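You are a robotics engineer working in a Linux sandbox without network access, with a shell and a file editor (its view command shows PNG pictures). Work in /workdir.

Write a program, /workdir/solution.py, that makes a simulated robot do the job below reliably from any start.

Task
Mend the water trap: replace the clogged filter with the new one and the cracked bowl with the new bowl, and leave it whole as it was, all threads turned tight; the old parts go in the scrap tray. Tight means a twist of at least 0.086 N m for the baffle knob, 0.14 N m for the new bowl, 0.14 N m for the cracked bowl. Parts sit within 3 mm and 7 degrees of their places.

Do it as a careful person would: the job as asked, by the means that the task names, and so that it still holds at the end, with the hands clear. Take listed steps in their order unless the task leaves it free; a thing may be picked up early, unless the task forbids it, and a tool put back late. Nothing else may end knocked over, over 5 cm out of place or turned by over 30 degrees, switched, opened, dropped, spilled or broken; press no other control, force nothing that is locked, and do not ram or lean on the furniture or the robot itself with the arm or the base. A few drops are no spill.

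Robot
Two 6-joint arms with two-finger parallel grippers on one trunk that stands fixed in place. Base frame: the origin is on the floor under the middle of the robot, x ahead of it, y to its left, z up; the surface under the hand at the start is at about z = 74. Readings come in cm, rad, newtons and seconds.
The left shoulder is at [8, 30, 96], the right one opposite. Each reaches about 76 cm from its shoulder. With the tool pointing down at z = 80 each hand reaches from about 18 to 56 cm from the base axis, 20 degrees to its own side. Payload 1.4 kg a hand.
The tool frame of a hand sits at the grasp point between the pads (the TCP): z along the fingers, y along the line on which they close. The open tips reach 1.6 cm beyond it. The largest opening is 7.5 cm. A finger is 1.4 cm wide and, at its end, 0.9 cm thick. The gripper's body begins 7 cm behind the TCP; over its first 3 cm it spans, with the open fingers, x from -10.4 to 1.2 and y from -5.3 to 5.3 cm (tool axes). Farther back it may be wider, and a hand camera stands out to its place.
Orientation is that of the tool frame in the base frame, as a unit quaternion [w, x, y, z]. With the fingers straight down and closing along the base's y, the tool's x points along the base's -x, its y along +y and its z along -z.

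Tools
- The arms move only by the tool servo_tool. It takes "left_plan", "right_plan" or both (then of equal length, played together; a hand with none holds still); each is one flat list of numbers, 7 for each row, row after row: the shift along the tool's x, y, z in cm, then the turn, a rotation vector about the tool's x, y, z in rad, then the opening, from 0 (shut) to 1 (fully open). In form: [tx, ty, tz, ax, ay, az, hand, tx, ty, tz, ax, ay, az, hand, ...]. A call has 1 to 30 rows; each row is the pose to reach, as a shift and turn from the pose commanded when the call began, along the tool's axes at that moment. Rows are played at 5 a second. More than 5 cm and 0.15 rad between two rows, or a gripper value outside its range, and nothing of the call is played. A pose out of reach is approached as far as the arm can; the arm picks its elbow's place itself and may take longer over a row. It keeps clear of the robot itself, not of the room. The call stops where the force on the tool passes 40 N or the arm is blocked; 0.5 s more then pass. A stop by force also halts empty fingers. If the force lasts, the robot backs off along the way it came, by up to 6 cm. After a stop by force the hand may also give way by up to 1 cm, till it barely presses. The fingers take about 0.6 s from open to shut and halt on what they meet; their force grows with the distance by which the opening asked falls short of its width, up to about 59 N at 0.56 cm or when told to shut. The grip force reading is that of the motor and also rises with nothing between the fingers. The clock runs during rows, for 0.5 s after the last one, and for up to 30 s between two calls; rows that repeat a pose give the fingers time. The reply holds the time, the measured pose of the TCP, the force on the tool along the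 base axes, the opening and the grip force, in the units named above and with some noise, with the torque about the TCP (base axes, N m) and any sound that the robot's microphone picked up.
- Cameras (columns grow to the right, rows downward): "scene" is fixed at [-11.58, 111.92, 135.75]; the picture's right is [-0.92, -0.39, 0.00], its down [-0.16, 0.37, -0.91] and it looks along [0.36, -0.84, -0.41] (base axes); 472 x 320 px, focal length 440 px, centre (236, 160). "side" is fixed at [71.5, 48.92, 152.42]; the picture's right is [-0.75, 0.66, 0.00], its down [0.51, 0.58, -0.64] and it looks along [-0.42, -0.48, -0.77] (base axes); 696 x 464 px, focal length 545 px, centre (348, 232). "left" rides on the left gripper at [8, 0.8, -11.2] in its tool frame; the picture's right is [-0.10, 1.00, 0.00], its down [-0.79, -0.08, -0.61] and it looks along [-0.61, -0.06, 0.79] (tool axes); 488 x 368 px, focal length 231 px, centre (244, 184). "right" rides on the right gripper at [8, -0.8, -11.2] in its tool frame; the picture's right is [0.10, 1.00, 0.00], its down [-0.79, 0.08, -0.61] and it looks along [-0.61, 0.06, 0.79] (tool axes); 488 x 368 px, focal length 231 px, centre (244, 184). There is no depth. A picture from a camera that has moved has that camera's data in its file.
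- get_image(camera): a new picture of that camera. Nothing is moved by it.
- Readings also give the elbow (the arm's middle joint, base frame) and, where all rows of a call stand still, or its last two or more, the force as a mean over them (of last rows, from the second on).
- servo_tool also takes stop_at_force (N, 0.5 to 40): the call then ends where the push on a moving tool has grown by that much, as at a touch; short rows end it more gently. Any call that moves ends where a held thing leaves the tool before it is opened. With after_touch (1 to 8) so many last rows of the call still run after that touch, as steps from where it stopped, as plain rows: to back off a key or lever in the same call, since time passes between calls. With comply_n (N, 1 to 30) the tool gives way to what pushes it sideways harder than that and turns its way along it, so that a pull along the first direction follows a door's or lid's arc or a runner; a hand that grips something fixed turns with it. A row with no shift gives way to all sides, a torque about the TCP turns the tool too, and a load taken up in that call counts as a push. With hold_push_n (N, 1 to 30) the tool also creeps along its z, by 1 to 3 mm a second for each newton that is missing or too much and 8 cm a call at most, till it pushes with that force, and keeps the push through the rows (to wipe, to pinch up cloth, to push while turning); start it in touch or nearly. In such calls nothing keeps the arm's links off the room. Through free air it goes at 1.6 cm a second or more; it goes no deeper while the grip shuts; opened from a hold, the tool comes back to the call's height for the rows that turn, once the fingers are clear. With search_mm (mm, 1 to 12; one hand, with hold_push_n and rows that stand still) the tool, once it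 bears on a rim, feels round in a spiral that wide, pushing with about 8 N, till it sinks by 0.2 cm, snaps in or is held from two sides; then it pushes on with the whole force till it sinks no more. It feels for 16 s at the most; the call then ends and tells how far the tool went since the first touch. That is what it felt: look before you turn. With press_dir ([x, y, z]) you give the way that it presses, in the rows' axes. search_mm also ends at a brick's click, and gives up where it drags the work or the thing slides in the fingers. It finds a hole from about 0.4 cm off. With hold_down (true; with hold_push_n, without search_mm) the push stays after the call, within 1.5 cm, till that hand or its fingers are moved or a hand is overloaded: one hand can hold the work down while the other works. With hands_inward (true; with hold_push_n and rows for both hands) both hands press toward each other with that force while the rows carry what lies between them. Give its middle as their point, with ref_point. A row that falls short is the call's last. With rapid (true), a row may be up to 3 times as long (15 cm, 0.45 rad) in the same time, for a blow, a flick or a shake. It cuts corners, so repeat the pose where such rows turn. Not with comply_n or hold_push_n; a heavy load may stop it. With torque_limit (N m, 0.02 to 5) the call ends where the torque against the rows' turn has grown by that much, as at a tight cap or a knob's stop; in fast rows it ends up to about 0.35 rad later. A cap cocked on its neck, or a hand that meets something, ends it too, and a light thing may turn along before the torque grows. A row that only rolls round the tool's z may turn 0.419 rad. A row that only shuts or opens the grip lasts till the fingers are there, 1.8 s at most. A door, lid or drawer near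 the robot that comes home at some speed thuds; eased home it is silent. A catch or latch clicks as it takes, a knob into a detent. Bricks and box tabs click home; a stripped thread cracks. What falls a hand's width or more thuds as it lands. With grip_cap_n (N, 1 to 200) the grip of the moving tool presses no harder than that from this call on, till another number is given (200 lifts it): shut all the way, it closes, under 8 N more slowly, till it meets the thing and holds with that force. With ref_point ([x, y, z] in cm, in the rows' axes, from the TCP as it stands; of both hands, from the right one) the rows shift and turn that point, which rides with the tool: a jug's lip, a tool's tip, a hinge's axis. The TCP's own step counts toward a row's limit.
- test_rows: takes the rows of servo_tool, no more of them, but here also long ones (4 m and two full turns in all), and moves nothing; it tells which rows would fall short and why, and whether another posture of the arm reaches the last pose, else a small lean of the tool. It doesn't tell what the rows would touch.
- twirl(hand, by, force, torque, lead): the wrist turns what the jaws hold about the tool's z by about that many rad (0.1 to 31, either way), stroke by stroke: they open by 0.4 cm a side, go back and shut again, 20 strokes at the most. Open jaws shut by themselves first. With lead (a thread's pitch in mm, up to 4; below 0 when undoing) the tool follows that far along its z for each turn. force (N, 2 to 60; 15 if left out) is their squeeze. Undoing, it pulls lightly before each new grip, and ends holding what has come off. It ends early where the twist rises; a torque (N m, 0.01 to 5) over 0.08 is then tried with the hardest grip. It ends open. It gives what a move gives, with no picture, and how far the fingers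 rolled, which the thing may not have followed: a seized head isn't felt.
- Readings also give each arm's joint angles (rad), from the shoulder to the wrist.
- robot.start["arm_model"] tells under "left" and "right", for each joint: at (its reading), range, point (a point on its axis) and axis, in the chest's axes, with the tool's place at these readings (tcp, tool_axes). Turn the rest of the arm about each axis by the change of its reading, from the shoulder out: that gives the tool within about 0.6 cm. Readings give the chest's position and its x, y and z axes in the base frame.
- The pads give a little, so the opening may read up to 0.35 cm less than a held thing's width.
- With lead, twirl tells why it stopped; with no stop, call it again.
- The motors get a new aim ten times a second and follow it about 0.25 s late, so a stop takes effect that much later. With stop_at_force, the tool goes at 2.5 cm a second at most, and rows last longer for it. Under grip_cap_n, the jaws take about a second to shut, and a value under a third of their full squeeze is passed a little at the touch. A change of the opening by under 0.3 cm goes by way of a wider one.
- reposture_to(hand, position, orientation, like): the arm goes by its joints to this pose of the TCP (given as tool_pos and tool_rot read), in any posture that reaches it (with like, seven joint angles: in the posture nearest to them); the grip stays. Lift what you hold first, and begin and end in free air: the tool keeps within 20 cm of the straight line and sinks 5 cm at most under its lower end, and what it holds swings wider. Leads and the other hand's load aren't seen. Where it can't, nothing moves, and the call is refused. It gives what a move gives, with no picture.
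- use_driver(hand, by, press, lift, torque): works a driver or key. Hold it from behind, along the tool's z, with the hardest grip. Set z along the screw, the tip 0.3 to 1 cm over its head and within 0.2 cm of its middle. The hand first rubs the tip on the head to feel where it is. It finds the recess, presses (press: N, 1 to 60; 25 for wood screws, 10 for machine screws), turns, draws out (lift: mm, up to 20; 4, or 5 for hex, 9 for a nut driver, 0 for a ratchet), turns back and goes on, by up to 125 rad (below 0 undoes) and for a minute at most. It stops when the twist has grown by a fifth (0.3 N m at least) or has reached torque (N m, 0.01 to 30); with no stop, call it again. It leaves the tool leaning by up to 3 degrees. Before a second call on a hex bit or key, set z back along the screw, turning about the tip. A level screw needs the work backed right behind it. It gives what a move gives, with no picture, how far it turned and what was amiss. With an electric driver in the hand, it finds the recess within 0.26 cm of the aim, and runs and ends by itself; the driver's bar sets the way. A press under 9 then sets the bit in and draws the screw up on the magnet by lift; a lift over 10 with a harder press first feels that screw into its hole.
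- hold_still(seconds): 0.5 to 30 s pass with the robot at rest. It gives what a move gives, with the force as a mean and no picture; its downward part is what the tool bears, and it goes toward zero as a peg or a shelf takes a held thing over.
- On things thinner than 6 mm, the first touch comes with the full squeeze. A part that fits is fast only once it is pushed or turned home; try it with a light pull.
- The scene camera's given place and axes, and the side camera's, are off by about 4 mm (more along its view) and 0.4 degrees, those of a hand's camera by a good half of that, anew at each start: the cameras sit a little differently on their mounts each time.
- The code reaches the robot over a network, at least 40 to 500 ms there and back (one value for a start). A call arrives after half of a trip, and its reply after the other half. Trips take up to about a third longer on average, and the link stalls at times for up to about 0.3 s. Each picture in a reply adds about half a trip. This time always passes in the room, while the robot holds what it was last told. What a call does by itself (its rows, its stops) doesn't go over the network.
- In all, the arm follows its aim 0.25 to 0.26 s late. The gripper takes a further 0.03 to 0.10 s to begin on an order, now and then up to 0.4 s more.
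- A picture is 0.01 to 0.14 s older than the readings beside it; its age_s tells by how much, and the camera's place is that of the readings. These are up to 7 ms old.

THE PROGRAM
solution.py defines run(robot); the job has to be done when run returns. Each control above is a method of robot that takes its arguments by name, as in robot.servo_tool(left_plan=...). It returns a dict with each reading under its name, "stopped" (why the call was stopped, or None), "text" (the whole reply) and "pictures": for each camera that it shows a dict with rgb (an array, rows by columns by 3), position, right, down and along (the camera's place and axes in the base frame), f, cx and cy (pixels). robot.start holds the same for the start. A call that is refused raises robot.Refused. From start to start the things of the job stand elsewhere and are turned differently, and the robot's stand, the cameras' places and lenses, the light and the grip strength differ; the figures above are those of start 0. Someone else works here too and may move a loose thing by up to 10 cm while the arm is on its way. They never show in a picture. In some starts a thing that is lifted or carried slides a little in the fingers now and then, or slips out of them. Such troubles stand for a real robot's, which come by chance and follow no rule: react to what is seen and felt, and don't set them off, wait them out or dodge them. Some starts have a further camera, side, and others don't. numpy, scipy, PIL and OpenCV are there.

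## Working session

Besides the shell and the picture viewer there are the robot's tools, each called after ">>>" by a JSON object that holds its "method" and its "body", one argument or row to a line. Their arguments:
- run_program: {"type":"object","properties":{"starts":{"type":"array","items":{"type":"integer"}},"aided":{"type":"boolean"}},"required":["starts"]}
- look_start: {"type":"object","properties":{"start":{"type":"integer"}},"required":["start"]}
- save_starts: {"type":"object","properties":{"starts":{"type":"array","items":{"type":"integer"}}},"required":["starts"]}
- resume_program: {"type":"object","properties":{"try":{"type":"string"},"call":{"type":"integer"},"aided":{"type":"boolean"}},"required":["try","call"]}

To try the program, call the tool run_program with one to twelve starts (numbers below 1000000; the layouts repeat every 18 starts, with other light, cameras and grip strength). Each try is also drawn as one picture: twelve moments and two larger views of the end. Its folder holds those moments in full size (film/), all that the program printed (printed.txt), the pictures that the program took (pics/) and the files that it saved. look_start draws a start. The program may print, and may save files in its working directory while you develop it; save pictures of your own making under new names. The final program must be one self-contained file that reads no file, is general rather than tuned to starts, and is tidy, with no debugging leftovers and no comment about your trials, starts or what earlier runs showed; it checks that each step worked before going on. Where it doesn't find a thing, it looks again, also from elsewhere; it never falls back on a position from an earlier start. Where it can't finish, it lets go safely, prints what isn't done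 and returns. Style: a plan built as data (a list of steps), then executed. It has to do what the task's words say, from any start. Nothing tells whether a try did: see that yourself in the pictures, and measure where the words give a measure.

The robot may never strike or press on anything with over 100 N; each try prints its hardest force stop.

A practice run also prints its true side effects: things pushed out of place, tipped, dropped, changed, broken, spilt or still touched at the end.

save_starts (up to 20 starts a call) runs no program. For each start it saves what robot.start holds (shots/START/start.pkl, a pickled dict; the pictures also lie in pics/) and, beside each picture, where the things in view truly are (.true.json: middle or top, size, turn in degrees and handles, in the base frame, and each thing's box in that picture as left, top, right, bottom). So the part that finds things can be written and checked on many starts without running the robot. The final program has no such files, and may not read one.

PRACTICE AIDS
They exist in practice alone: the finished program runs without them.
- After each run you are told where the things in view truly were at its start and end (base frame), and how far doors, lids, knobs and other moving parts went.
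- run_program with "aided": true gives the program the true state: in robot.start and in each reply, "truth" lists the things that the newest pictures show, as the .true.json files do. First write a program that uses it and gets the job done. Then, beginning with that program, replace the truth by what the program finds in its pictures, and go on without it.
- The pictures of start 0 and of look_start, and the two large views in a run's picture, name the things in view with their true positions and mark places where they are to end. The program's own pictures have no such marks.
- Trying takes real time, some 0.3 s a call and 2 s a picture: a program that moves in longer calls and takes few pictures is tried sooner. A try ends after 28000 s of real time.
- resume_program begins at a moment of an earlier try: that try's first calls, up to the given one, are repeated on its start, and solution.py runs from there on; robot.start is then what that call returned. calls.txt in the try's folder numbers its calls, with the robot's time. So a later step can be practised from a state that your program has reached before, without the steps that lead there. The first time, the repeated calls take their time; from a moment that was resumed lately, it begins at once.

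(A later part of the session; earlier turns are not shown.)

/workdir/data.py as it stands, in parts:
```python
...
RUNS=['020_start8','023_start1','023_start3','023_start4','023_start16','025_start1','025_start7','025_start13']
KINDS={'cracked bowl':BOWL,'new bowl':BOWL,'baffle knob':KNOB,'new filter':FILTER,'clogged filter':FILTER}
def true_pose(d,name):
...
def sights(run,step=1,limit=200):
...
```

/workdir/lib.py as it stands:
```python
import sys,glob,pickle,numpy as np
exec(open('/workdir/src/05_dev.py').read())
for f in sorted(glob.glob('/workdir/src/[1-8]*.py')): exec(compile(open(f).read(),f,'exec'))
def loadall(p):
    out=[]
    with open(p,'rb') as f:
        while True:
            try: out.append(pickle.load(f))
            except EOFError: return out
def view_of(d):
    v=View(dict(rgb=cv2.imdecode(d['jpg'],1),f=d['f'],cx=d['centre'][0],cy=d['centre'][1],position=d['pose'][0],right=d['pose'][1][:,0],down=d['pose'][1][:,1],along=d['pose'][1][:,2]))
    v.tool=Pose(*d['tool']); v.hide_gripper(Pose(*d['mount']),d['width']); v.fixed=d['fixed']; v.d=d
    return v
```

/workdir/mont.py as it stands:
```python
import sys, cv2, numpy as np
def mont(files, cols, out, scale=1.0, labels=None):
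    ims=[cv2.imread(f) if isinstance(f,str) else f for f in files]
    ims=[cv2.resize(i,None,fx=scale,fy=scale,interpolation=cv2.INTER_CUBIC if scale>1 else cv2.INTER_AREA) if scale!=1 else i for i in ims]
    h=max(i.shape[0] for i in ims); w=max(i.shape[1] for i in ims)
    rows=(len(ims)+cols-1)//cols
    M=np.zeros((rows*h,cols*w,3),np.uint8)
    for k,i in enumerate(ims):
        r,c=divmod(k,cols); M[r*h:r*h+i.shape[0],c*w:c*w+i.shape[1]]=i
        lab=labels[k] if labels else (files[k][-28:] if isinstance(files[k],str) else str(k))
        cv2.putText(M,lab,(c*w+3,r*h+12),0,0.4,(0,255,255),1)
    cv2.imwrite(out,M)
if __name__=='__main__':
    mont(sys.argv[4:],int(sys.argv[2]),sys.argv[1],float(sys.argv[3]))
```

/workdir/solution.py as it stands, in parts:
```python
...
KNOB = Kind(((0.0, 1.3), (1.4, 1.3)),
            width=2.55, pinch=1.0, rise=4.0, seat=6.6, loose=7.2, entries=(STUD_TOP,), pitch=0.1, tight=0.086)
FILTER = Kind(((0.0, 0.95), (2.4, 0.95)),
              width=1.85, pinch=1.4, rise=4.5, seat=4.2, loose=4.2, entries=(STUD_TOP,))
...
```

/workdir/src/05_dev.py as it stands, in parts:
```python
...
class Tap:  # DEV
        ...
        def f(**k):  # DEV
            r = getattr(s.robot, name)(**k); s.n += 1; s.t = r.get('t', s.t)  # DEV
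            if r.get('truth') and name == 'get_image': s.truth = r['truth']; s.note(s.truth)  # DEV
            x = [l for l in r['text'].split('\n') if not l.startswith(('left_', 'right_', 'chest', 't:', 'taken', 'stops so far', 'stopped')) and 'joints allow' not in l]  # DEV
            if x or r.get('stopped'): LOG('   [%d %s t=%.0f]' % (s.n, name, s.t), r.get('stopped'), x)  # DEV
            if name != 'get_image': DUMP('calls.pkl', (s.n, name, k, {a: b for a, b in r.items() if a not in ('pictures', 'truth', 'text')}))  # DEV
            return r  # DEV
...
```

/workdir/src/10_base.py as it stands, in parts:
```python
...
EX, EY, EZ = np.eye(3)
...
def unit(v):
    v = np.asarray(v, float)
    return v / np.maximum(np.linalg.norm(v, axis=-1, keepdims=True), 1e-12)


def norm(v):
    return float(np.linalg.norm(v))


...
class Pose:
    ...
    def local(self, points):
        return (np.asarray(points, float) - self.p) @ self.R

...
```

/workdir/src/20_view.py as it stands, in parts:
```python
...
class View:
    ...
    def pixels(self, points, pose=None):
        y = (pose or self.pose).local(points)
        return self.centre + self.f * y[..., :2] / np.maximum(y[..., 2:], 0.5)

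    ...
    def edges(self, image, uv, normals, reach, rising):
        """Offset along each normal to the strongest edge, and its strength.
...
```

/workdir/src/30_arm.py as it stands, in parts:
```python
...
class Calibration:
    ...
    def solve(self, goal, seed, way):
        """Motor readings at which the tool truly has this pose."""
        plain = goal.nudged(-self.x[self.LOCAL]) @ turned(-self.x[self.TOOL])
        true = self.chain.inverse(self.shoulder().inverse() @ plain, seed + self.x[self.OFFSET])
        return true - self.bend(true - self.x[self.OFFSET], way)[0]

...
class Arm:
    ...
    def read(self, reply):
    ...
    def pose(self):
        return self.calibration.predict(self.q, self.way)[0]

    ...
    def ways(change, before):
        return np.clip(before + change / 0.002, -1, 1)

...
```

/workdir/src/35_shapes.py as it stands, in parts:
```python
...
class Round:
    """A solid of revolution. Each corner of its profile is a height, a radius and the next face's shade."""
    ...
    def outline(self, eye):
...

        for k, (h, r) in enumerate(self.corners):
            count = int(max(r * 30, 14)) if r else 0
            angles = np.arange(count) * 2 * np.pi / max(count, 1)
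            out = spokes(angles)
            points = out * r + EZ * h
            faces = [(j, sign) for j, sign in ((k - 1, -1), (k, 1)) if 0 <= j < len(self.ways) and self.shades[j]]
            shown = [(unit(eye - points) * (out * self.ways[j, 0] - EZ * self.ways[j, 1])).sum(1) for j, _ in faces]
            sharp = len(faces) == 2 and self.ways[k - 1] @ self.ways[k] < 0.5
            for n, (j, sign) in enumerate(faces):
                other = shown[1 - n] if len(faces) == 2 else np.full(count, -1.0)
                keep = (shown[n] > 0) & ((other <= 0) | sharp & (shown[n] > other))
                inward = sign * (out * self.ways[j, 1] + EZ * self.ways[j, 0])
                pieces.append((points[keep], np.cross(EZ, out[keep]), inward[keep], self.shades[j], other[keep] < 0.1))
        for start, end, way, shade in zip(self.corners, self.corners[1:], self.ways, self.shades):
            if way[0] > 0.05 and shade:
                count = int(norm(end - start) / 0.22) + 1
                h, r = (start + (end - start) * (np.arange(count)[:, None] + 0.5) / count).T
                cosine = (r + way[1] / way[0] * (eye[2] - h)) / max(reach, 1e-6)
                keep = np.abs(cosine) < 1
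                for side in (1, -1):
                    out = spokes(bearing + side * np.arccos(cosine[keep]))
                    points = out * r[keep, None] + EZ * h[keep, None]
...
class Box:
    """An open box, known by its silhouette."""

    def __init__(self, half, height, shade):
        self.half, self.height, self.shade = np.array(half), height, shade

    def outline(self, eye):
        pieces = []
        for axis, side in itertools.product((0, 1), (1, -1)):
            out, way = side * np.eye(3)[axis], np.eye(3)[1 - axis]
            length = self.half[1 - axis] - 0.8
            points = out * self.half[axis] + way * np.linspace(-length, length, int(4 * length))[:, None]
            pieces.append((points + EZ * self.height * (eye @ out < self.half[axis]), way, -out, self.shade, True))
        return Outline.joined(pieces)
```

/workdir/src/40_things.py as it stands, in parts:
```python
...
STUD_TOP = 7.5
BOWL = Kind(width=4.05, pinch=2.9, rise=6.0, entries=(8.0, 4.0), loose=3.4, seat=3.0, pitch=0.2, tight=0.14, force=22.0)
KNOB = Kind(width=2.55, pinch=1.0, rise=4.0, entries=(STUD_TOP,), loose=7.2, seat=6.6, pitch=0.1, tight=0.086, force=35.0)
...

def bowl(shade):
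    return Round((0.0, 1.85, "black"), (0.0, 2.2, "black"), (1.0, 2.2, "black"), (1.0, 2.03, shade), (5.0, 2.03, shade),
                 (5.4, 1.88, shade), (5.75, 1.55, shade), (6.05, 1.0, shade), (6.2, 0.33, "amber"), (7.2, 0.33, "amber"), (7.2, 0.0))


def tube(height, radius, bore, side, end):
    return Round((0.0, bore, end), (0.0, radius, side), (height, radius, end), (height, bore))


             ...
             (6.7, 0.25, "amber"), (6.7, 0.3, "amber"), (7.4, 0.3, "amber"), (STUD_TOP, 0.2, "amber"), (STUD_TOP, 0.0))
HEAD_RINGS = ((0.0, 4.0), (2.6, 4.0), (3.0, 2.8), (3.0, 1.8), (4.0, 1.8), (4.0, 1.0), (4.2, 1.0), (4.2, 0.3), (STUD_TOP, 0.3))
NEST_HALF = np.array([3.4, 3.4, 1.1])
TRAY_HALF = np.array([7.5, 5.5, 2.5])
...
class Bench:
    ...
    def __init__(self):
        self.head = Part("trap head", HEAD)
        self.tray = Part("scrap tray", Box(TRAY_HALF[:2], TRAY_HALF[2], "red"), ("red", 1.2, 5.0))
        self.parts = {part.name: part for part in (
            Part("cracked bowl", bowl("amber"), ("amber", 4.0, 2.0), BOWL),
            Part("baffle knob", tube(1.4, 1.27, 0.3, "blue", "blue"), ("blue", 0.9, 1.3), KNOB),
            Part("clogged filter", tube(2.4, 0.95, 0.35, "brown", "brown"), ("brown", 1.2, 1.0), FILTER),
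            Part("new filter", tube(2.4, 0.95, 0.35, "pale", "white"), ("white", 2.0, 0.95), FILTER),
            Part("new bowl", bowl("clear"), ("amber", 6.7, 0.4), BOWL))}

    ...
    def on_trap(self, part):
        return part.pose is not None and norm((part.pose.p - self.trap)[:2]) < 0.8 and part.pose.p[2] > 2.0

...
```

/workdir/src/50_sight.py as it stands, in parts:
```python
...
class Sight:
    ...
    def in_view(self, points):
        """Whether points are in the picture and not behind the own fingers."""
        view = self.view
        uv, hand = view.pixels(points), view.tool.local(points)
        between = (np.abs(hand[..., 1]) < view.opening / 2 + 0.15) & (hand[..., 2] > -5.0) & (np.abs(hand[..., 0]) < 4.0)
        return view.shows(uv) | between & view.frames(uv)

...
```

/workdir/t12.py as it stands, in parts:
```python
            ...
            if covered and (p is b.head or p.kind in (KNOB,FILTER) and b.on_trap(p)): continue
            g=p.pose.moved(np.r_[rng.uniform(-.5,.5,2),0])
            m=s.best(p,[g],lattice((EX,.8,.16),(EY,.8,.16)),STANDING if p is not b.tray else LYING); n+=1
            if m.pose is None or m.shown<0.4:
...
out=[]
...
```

View /workdir/view/a.png

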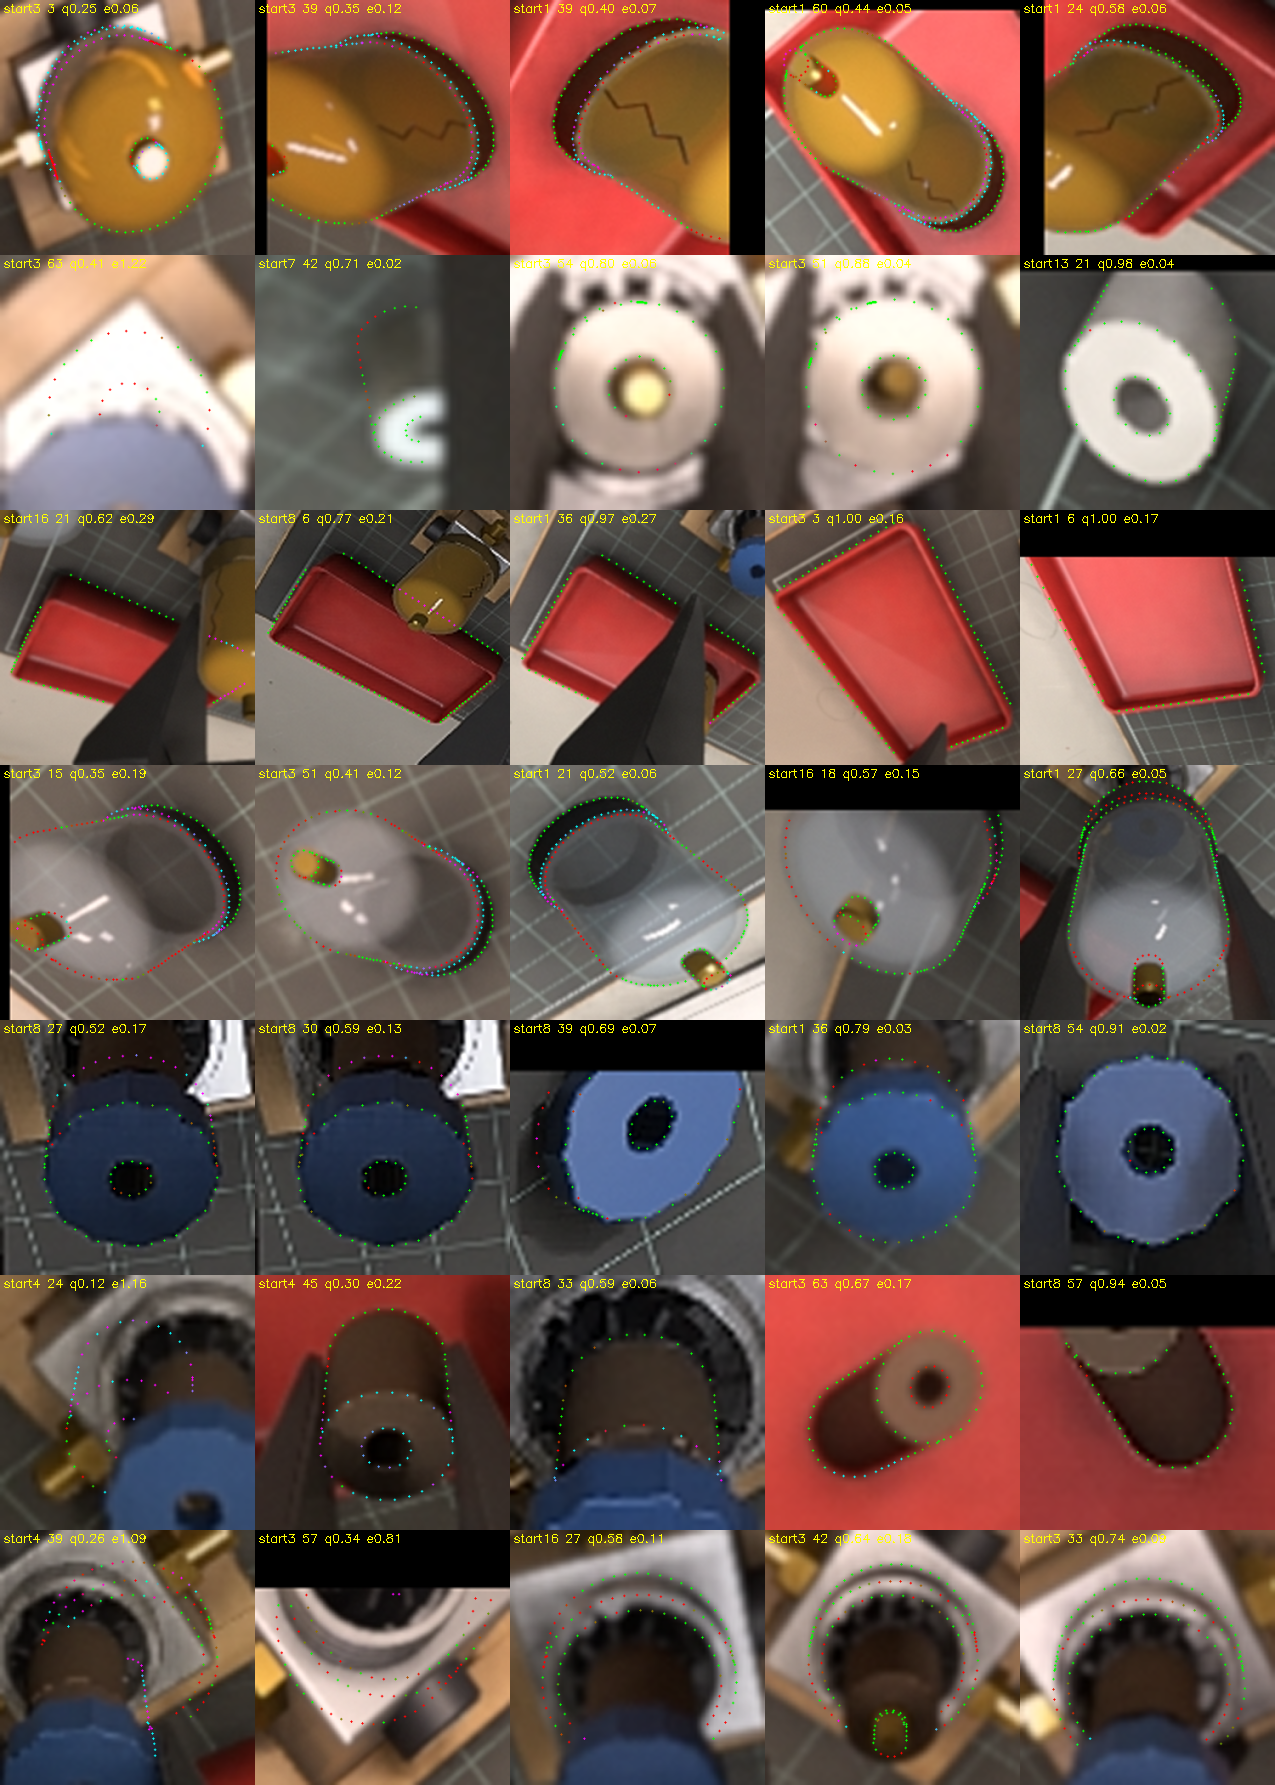

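```bash
cd /workdir && cat > t13.py <<'EOF'
from data import *
import collections
R=collections.defaultdict(list)
for run in RUNS:
    for s in sights(run,1,64):
        b=s.bench; v=s.view; covered=any(b.on_trap(b.parts[n]) for n in ('cracked bowl','new bowl'))
        for p in [*b.parts.values(),b.tray,b.head]:
            if p.pose is None or p is not b.head and p.name not in s.fresh: continue
            if covered and (p is b.head or p.kind in (KNOB,FILTER) and b.on_trap(p)): continue
            if norm(p.middle-v.pose.p)>24 and p is not b.tray: continue
            m=s.fit(p,p.pose,p.pose,np.array([.04,.04,.02,.005,.005,.005]))
            e,c=s.edges(p,m.pose); e=e[s.in_view(e.points)]
            if len(e.points)<20: continue
            uv=v.pixels(e.points); f,st=v.edges(s.sharp,uv,e.tangents,2.5,0)
            y=m.pose.local(e.points); out=unit(y*[1,1,0]); r=np.hypot(y[:,0],y[:,1])
            if p is b.tray:
                ax=(np.abs(np.abs(y[:,0])-p.shape.half[0])>1e-3).astype(int); out=(np.eye(3)[ax]*np.sign(y))@m.pose.R.T; r=p.shape.half[ax]
            else: out=out@m.pose.R.T
            a=((v.pixels(e.points+1e-3*out)-uv)*e.tangents).sum(1)*1e3; h=((v.pixels(e.points+1e-3*EZ)-uv)*e.tangents).sum(1)*1e3
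            for i in np.nonzero((st>0.04)&(np.abs(f)<2.4))[0]:
                if p is b.tray: key=(round(y[i,2],2),round(r[i],2))
                else:
                    d=np.linalg.norm(p.shape.corners-[y[i,2],r[i]],axis=1); k=d.argmin()
                    key=tuple(p.shape.corners[k]) if d[k]<1e-3 else ('limb',round(y[i,2]*2)/2,round(r[i],1))
                R[p.name,key].append((a[i],h[i],f[i]))
for k in sorted(R,key=str):
    A=np.array(R[k]); x=np.zeros(2)
    if len(A)<60: continue
    for _ in range(20):
        w=1/(1+((A[:,2]-A[:,:2]@x)/0.5)**2); x=np.linalg.solve((A[:,:2].T*w)@A[:,:2]+np.diag([1,300. if k[1][0]=='limb' else 30]),(A[:,:2].T*w)@A[:,2])
    print(k[0],[float(z) if z!='limb' else z for z in k[1]],len(A),'dr %.2f dh %.2f'%tuple(x),'mad %.2f'%np.median(np.abs(A[:,2]-A[:,:2]@x)))
EOF
python3 t13.py
```

```text
baffle knob ['limb', 0.0, 1.3] 213 dr -0.02 dh 0.00 mad 0.45
baffle knob ['limb', 0.5, 1.3] 690 dr -0.01 dh 0.00 mad 0.65
baffle knob ['limb', 1.0, 1.3] 473 dr 0.01 dh 0.00 mad 0.62
baffle knob ['limb', 1.5, 1.3] 233 dr 0.03 dh -0.00 mad 0.40
baffle knob [0.0, 1.27] 1600 dr -0.03 dh 0.22 mad 0.63
baffle knob [1.4, 0.3] 1978 dr 0.01 dh 0.00 mad 0.33
baffle knob [1.4, 1.27] 5243 dr 0.02 dh -0.03 mad 0.38
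clogged filter ['limb', 0.0, 0.9] 102 dr 0.01 dh 0.00 mad 0.40
clogged filter ['limb', 0.0, 1.0] 129 dr 0.02 dh 0.00 mad 0.36
clogged filter ['limb', 0.5, 0.9] 208 dr 0.01 dh 0.00 mad 0.41
clogged filter ['limb', 0.5, 1.0] 230 dr 0.01 dh 0.00 mad 0.42
clogged filter ['limb', 1.0, 0.9] 276 dr -0.00 dh 0.00 mad 0.71
clogged filter ['limb', 1.0, 1.0] 319 dr 0.00 dh 0.00 mad 0.81
clogged filter ['limb', 1.5, 0.9] 141 dr 0.02 dh -0.00 mad 0.88
clogged filter ['limb', 1.5, 1.0] 210 dr 0.00 dh 0.00 mad 0.85
clogged filter ['limb', 2.0, 0.9] 88 dr -0.01 dh -0.00 mad 0.73
clogged filter ['limb', 2.0, 1.0] 98 dr -0.02 dh -0.00 mad 0.49
clogged filter [0.0, 0.95] 1485 dr 0.02 dh -0.04 mad 0.62
clogged filter [2.4, 0.35] 348 dr -0.01 dh -0.00 mad 0.50
clogged filter [2.4, 0.95] 1235 dr -0.00 dh -0.01 mad 0.49
cracked bowl ['limb', 0.0, 2.2] 302 dr 0.01 dh 0.00 mad 0.42
cracked bowl ['limb', 0.5, 2.2] 889 dr 0.01 dh 0.00 mad 0.66
cracked bowl ['limb', 1.0, 2.0] 251 dr 0.06 dh -0.00 mad 0.71
cracked bowl ['limb', 1.0, 2.2] 300 dr 0.01 dh 0.00 mad 0.67
cracked bowl ['limb', 1.5, 2.0] 802 dr 0.07 dh 0.00 mad 0.64
cracked bowl ['limb', 2.0, 2.0] 579 dr 0.07 dh 0.00 mad 0.58
cracked bowl ['limb', 2.5, 2.0] 584 dr 0.06 dh -0.00 mad 0.49
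cracked bowl ['limb', 3.0, 2.0] 890 dr 0.05 dh -0.00 mad 0.45
cracked bowl ['limb', 3.5, 2.0] 594 dr 0.04 dh -0.00 mad 0.45
cracked bowl ['limb', 4.0, 2.0] 592 dr 0.05 dh -0.00 mad 0.44
cracked bowl ['limb', 4.5, 2.0] 862 dr 0.03 dh -0.00 mad 0.54
cracked bowl ['limb', 5.0, 2.0] 558 dr 0.03 dh 0.13 mad 0.55
cracked bowl ['limb', 5.5, 1.6] 127 dr 0.11 dh 0.00 mad 0.47
cracked bowl ['limb', 5.5, 1.7] 128 dr 0.11 dh 0.00 mad 0.47
cracked bowl ['limb', 5.5, 1.8] 132 dr 0.11 dh 0.00 mad 0.48
cracked bowl ['limb', 5.5, 1.9] 260 dr 0.09 dh 0.00 mad 0.48
cracked bowl ['limb', 6.5, 0.3] 813 dr 0.04 dh 0.00 mad 0.30
cracked bowl ['limb', 7.0, 0.3] 537 dr 0.03 dh -0.00 mad 0.67
cracked bowl [0.0, 2.2] 4055 dr 0.00 dh -0.01 mad 0.38
cracked bowl [1.0, 2.03] 3542 dr 0.11 dh -0.02 mad 0.59
cracked bowl [1.0, 2.2] 5251 dr 0.02 dh 0.12 mad 0.60
cracked bowl [5.0, 2.03] 1660 dr 0.01 dh 0.11 mad 0.44
cracked bowl [5.4, 1.88] 1944 dr 0.02 dh 0.10 mad 0.42
cracked bowl [5.75, 1.55] 392 dr 0.14 dh -0.06 mad 0.58
cracked bowl [6.2, 0.33] 1186 dr 0.03 dh 0.13 mad 0.34
cracked bowl [7.2, 0.33] 1756 dr -0.03 dh -0.05 mad 0.64
new bowl ['limb', 0.0, 2.2] 322 dr -0.01 dh 0.00 mad 0.48
new bowl ['limb', 0.5, 2.2] 1011 dr -0.01 dh 0.00 mad 0.78
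new bowl ['limb', 1.0, 2.0] 303 dr 0.04 dh -0.00 mad 0.36
new bowl ['limb', 1.0, 2.2] 343 dr -0.09 dh -0.00 mad 0.88
new bowl ['limb', 1.5, 2.0] 947 dr 0.05 dh -0.00 mad 0.45
new bowl ['limb', 2.0, 2.0] 666 dr 0.05 dh -0.00 mad 0.51
new bowl ['limb', 2.5, 2.0] 665 dr 0.04 dh -0.00 mad 0.37
new bowl ['limb', 3.0, 2.0] 972 dr 0.04 dh 0.00 mad 0.39
new bowl ['limb', 3.5, 2.0] 612 dr 0.04 dh -0.00 mad 0.37
new bowl ['limb', 4.0, 2.0] 605 dr 0.04 dh -0.00 mad 0.35
new bowl ['limb', 4.5, 2.0] 896 dr 0.04 dh -0.00 mad 0.36
new bowl ['limb', 5.0, 2.0] 588 dr 0.04 dh 0.16 mad 0.37
new bowl ['limb', 5.5, 1.6] 167 dr 0.13 dh 0.00 mad 0.50
new bowl ['limb', 5.5, 1.7] 169 dr 0.14 dh -0.00 mad 0.50
new bowl ['limb', 5.5, 1.8] 165 dr 0.15 dh 0.00 mad 0.46
new bowl ['limb', 5.5, 1.9] 265 dr 0.11 dh 0.00 mad 0.30
new bowl ['limb', 6.5, 0.3] 1029 dr 0.03 dh -0.01 mad 0.28
new bowl ['limb', 7.0, 0.3] 668 dr 0.03 dh -0.00 mad 0.33
new bowl [0.0, 2.2] 5051 dr -0.02 dh -0.01 mad 0.36
new bowl [1.0, 2.03] 5185 dr 0.06 dh -0.00 mad 0.55
new bowl [1.0, 2.2] 6320 dr -0.03 dh 0.13 mad 0.65
new bowl [5.0, 2.03] 1509 dr 0.03 dh 0.20 mad 0.35
new bowl [5.4, 1.88] 2146 dr 0.10 dh 0.02 mad 0.53
new bowl [5.75, 1.55] 490 dr 0.09 dh 0.01 mad 0.51
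new bowl [6.2, 0.33] 1351 dr -0.00 dh 0.16 mad 0.38
new bowl [7.2, 0.33] 2198 dr -0.01 dh -0.05 mad 0.78
new filter ['limb', 0.0, 1.0] 76 dr -0.00 dh 0.00 mad 0.43
new filter ['limb', 0.5, 0.9] 104 dr -0.00 dh 0.00 mad 0.31
new filter ['limb', 0.5, 1.0] 133 dr 0.00 dh 0.00 mad 0.28
new filter ['limb', 1.0, 0.9] 139 dr 0.00 dh 0.00 mad 0.31
new filter ['limb', 1.0, 1.0] 200 dr 0.01 dh 0.00 mad 0.30
new filter ['limb', 1.5, 0.9] 105 dr -0.00 dh 0.00 mad 0.32
new filter ['limb', 1.5, 1.0] 136 dr -0.00 dh 0.00 mad 0.40
new filter ['limb', 2.0, 0.9] 110 dr 0.01 dh -0.00 mad 0.27
new filter ['limb', 2.0, 1.0] 131 dr 0.01 dh -0.00 mad 0.23
new filter ['limb', 2.5, 1.0] 64 dr 0.02 dh 0.00 mad 0.26
new filter [0.0, 0.95] 598 dr -0.00 dh 0.02 mad 0.28
new filter [2.4, 0.35] 867 dr -0.04 dh -0.02 mad 0.33
new filter [2.4, 0.95] 1882 dr 0.02 dh -0.02 mad 0.27
scrap tray [-0.0, 7.5] 976 dr -0.04 dh 0.23 mad 0.52
scrap tray [0.0, 5.5] 5534 dr -0.04 dh 0.19 mad 0.41
scrap tray [2.5, 5.5] 4325 dr -0.09 dh -0.07 mad 0.50
scrap tray [2.5, 7.5] 5256 dr -0.05 dh -0.11 mad 0.34
trap head ['limb', 3.0, 1.8] 228 dr -0.01 dh 0.00 mad 0.35
trap head ['limb', 3.5, 1.8] 599 dr -0.01 dh -0.00 mad 0.40
trap head ['limb', 4.0, 1.8] 200 dr -0.02 dh -0.00 mad 0.51
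trap head ['limb', 7.0, 0.3] 181 dr -0.02 dh -0.00 mad 0.62
trap head ['limb', 7.5, 0.3] 69 dr -0.02 dh 0.01 mad 0.41
trap head [3.0, 1.78] 2711 dr -0.03 dh 0.06 mad 0.25
trap head [4.0, 1.5] 4287 dr -0.04 dh -0.17 mad 0.47
trap head [4.0, 1.78] 3466 dr -0.02 dh -0.09 mad 1.01
trap head [6.7, 0.25] 179 dr 0.05 dh -0.01 mad 0.77
trap head [6.7, 0.3] 206 dr -0.02 dh -0.10 mad 0.93
trap head [7.4, 0.3] 220 dr -0.05 dh 0.04 mad 0.59
```

```bash
cd /workdir && python3 - <<'EOF'
p='/workdir/src/40_things.py'; s=open(p).read()
a=s.index('def bowl(shade)'); b=s.index('HEAD_RINGS =')
s=s[:a]+'''def bowl_shape(shade):
    return Round((0.0, 1.85, "black"), (0.0, 2.2, "black"), (1.0, 2.2, "black"), (1.12, 2.09, shade),
                 (5.2, 2.07, shade), (5.5, 1.97, shade), (5.8, 1.66, shade), (6.1, 1.1, shade),
                 (6.35, 0.36, "amber"), (7.15, 0.34, "amber"), (7.15, 0.0))


def filter_shape(side, end):
    return Round((0.0, 0.33, end), (0.0, 0.95, side), (2.4, 0.95, end), (2.4, 0.33))


KNOB_SHAPE = Round((0.0, 0.3, "blue"), (0.0, 0.8, "blue"), (0.22, 1.26, "blue"), (1.38, 1.28, "blue"), (1.38, 0.31))
HEAD = Round((3.0, 0.0, None), (3.0, 1.76, "pale"), (3.88, 1.76, "pale"), (3.88, 1.46, "black"), (3.88, 1.1, None),
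             (4.2, 0.95, None), (4.2, 0.27, "amber"), (7.4, 0.28, "amber"), (STUD_TOP, 0.2, "amber"), (STUD_TOP, 0.0))
'''+s[b:]
s=s.replace('bowl("','bowl_shape("').replace('tube(1.4, 1.27, 0.3, "blue", "blue")','KNOB_SHAPE').replace('tube(2.4, 0.95, 0.35, ','filter_shape(')
s=s.replace('Box(TRAY_HALF[:2], TRAY_HALF[2], "red")','Box(TRAY_HALF[:2] - 0.06, (0.2, 2.4), "red")').replace('entries=(8.0, 4.0)','entries=(8.0, 3.9)')
open(p,'w').write(s)
p='/workdir/src/35_shapes.py'; s=open(p).read()
s=s.replace('''    def __init__(self, half, height, shade):
        self.half, self.height, self.shade = np.array(half), height, shade''','''    def __init__(self, half, heights, shade):
        self.half, (self.foot, self.height), self.shade = half, heights, shade''')
s=s.replace('''            pieces.append((points + EZ * self.height * (eye @ out < self.half[axis]), way, -out, self.shade, True))''','''            height = self.height if eye @ out < self.half[axis] else self.foot
            pieces.append((points + EZ * height, way, -out, self.shade, True))''')
a=s.index('            sharp = len(faces)'); b=s.index('        for start, end, way, shade')
s=s[:a]+'''            shades = [self.shades[j] for j, _ in faces]
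            sharp = len(faces) == 2 and self.ways[k - 1] @ self.ways[k] < 0.5
            for n, (j, sign) in enumerate(faces):
                other = shown[1 - n] if len(faces) == 2 else np.full(count, -1.0)
                if "black" in shades and len(set(shades)) == 2:
                    keep, border = (other <= 0) | (shades[n] == "black"), np.ones(count, bool)
                else:
                    keep, border = (other <= 0) | sharp & (shown[n] > other), other < 0.1
                keep &= (shown[n] > 0) & (len(faces) == 2 or k in (0, len(self.ways)) or self.shades[j] == "pale")
                inward = sign * (out * self.ways[j, 1] + EZ * self.ways[j, 0])
                pieces.append((points[keep], np.cross(EZ, out[keep]), inward[keep], self.shades[j], border[keep]))
'''+s[b:]
open(p,'w').write(s)
EOF
sed -i 's/g=p.pose.moved(np.r_\[rng.uniform(-.5,.5,2),0\])/w=.25 if p is b.head or b.on_trap(p) else .7; g=p.pose.moved(np.r_[rng.uniform(-.6*w,.6*w,2),0])/; s/lattice((EX,.8,.16),(EY,.8,.16))/lattice((EX,w,.12),(EY,w,.12))/' t12.py && python3 t12.py
```

```text
0.11193675020754262
cracked bowl     84 err [0.06 0.13 0.17] z [-0.04  0.05  0.18] q [0.27 0.35 0.47 0.57]
new filter       73 err [0.09 0.19 0.25] z [-0.11 -0.06  0.02] q [0.6  0.72 0.83 0.95]
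scrap tray       98 err [0.16 0.29 0.35] z [-0.2  -0.03  0.01] q [0.6  0.81 0.97 1.  ]
new bowl        100 err [0.05 0.11 0.21] z [-0.06  0.02  0.07] q [0.49 0.54 0.67 0.77]
baffle knob      53 err [0.07 0.14 0.16] z [-0.14 -0.01  0.17] q [0.69 0.72 0.81 0.92]
trap head        49 err [0.08 0.3  0.51] z [-0.09 -0.03  0.01] q [0.13 0.36 0.63 0.71]
clogged filter   41 err [0.11 0.27 0.55] z [-0.2   0.01  0.06] q [0.11 0.33 0.55 0.86]
```

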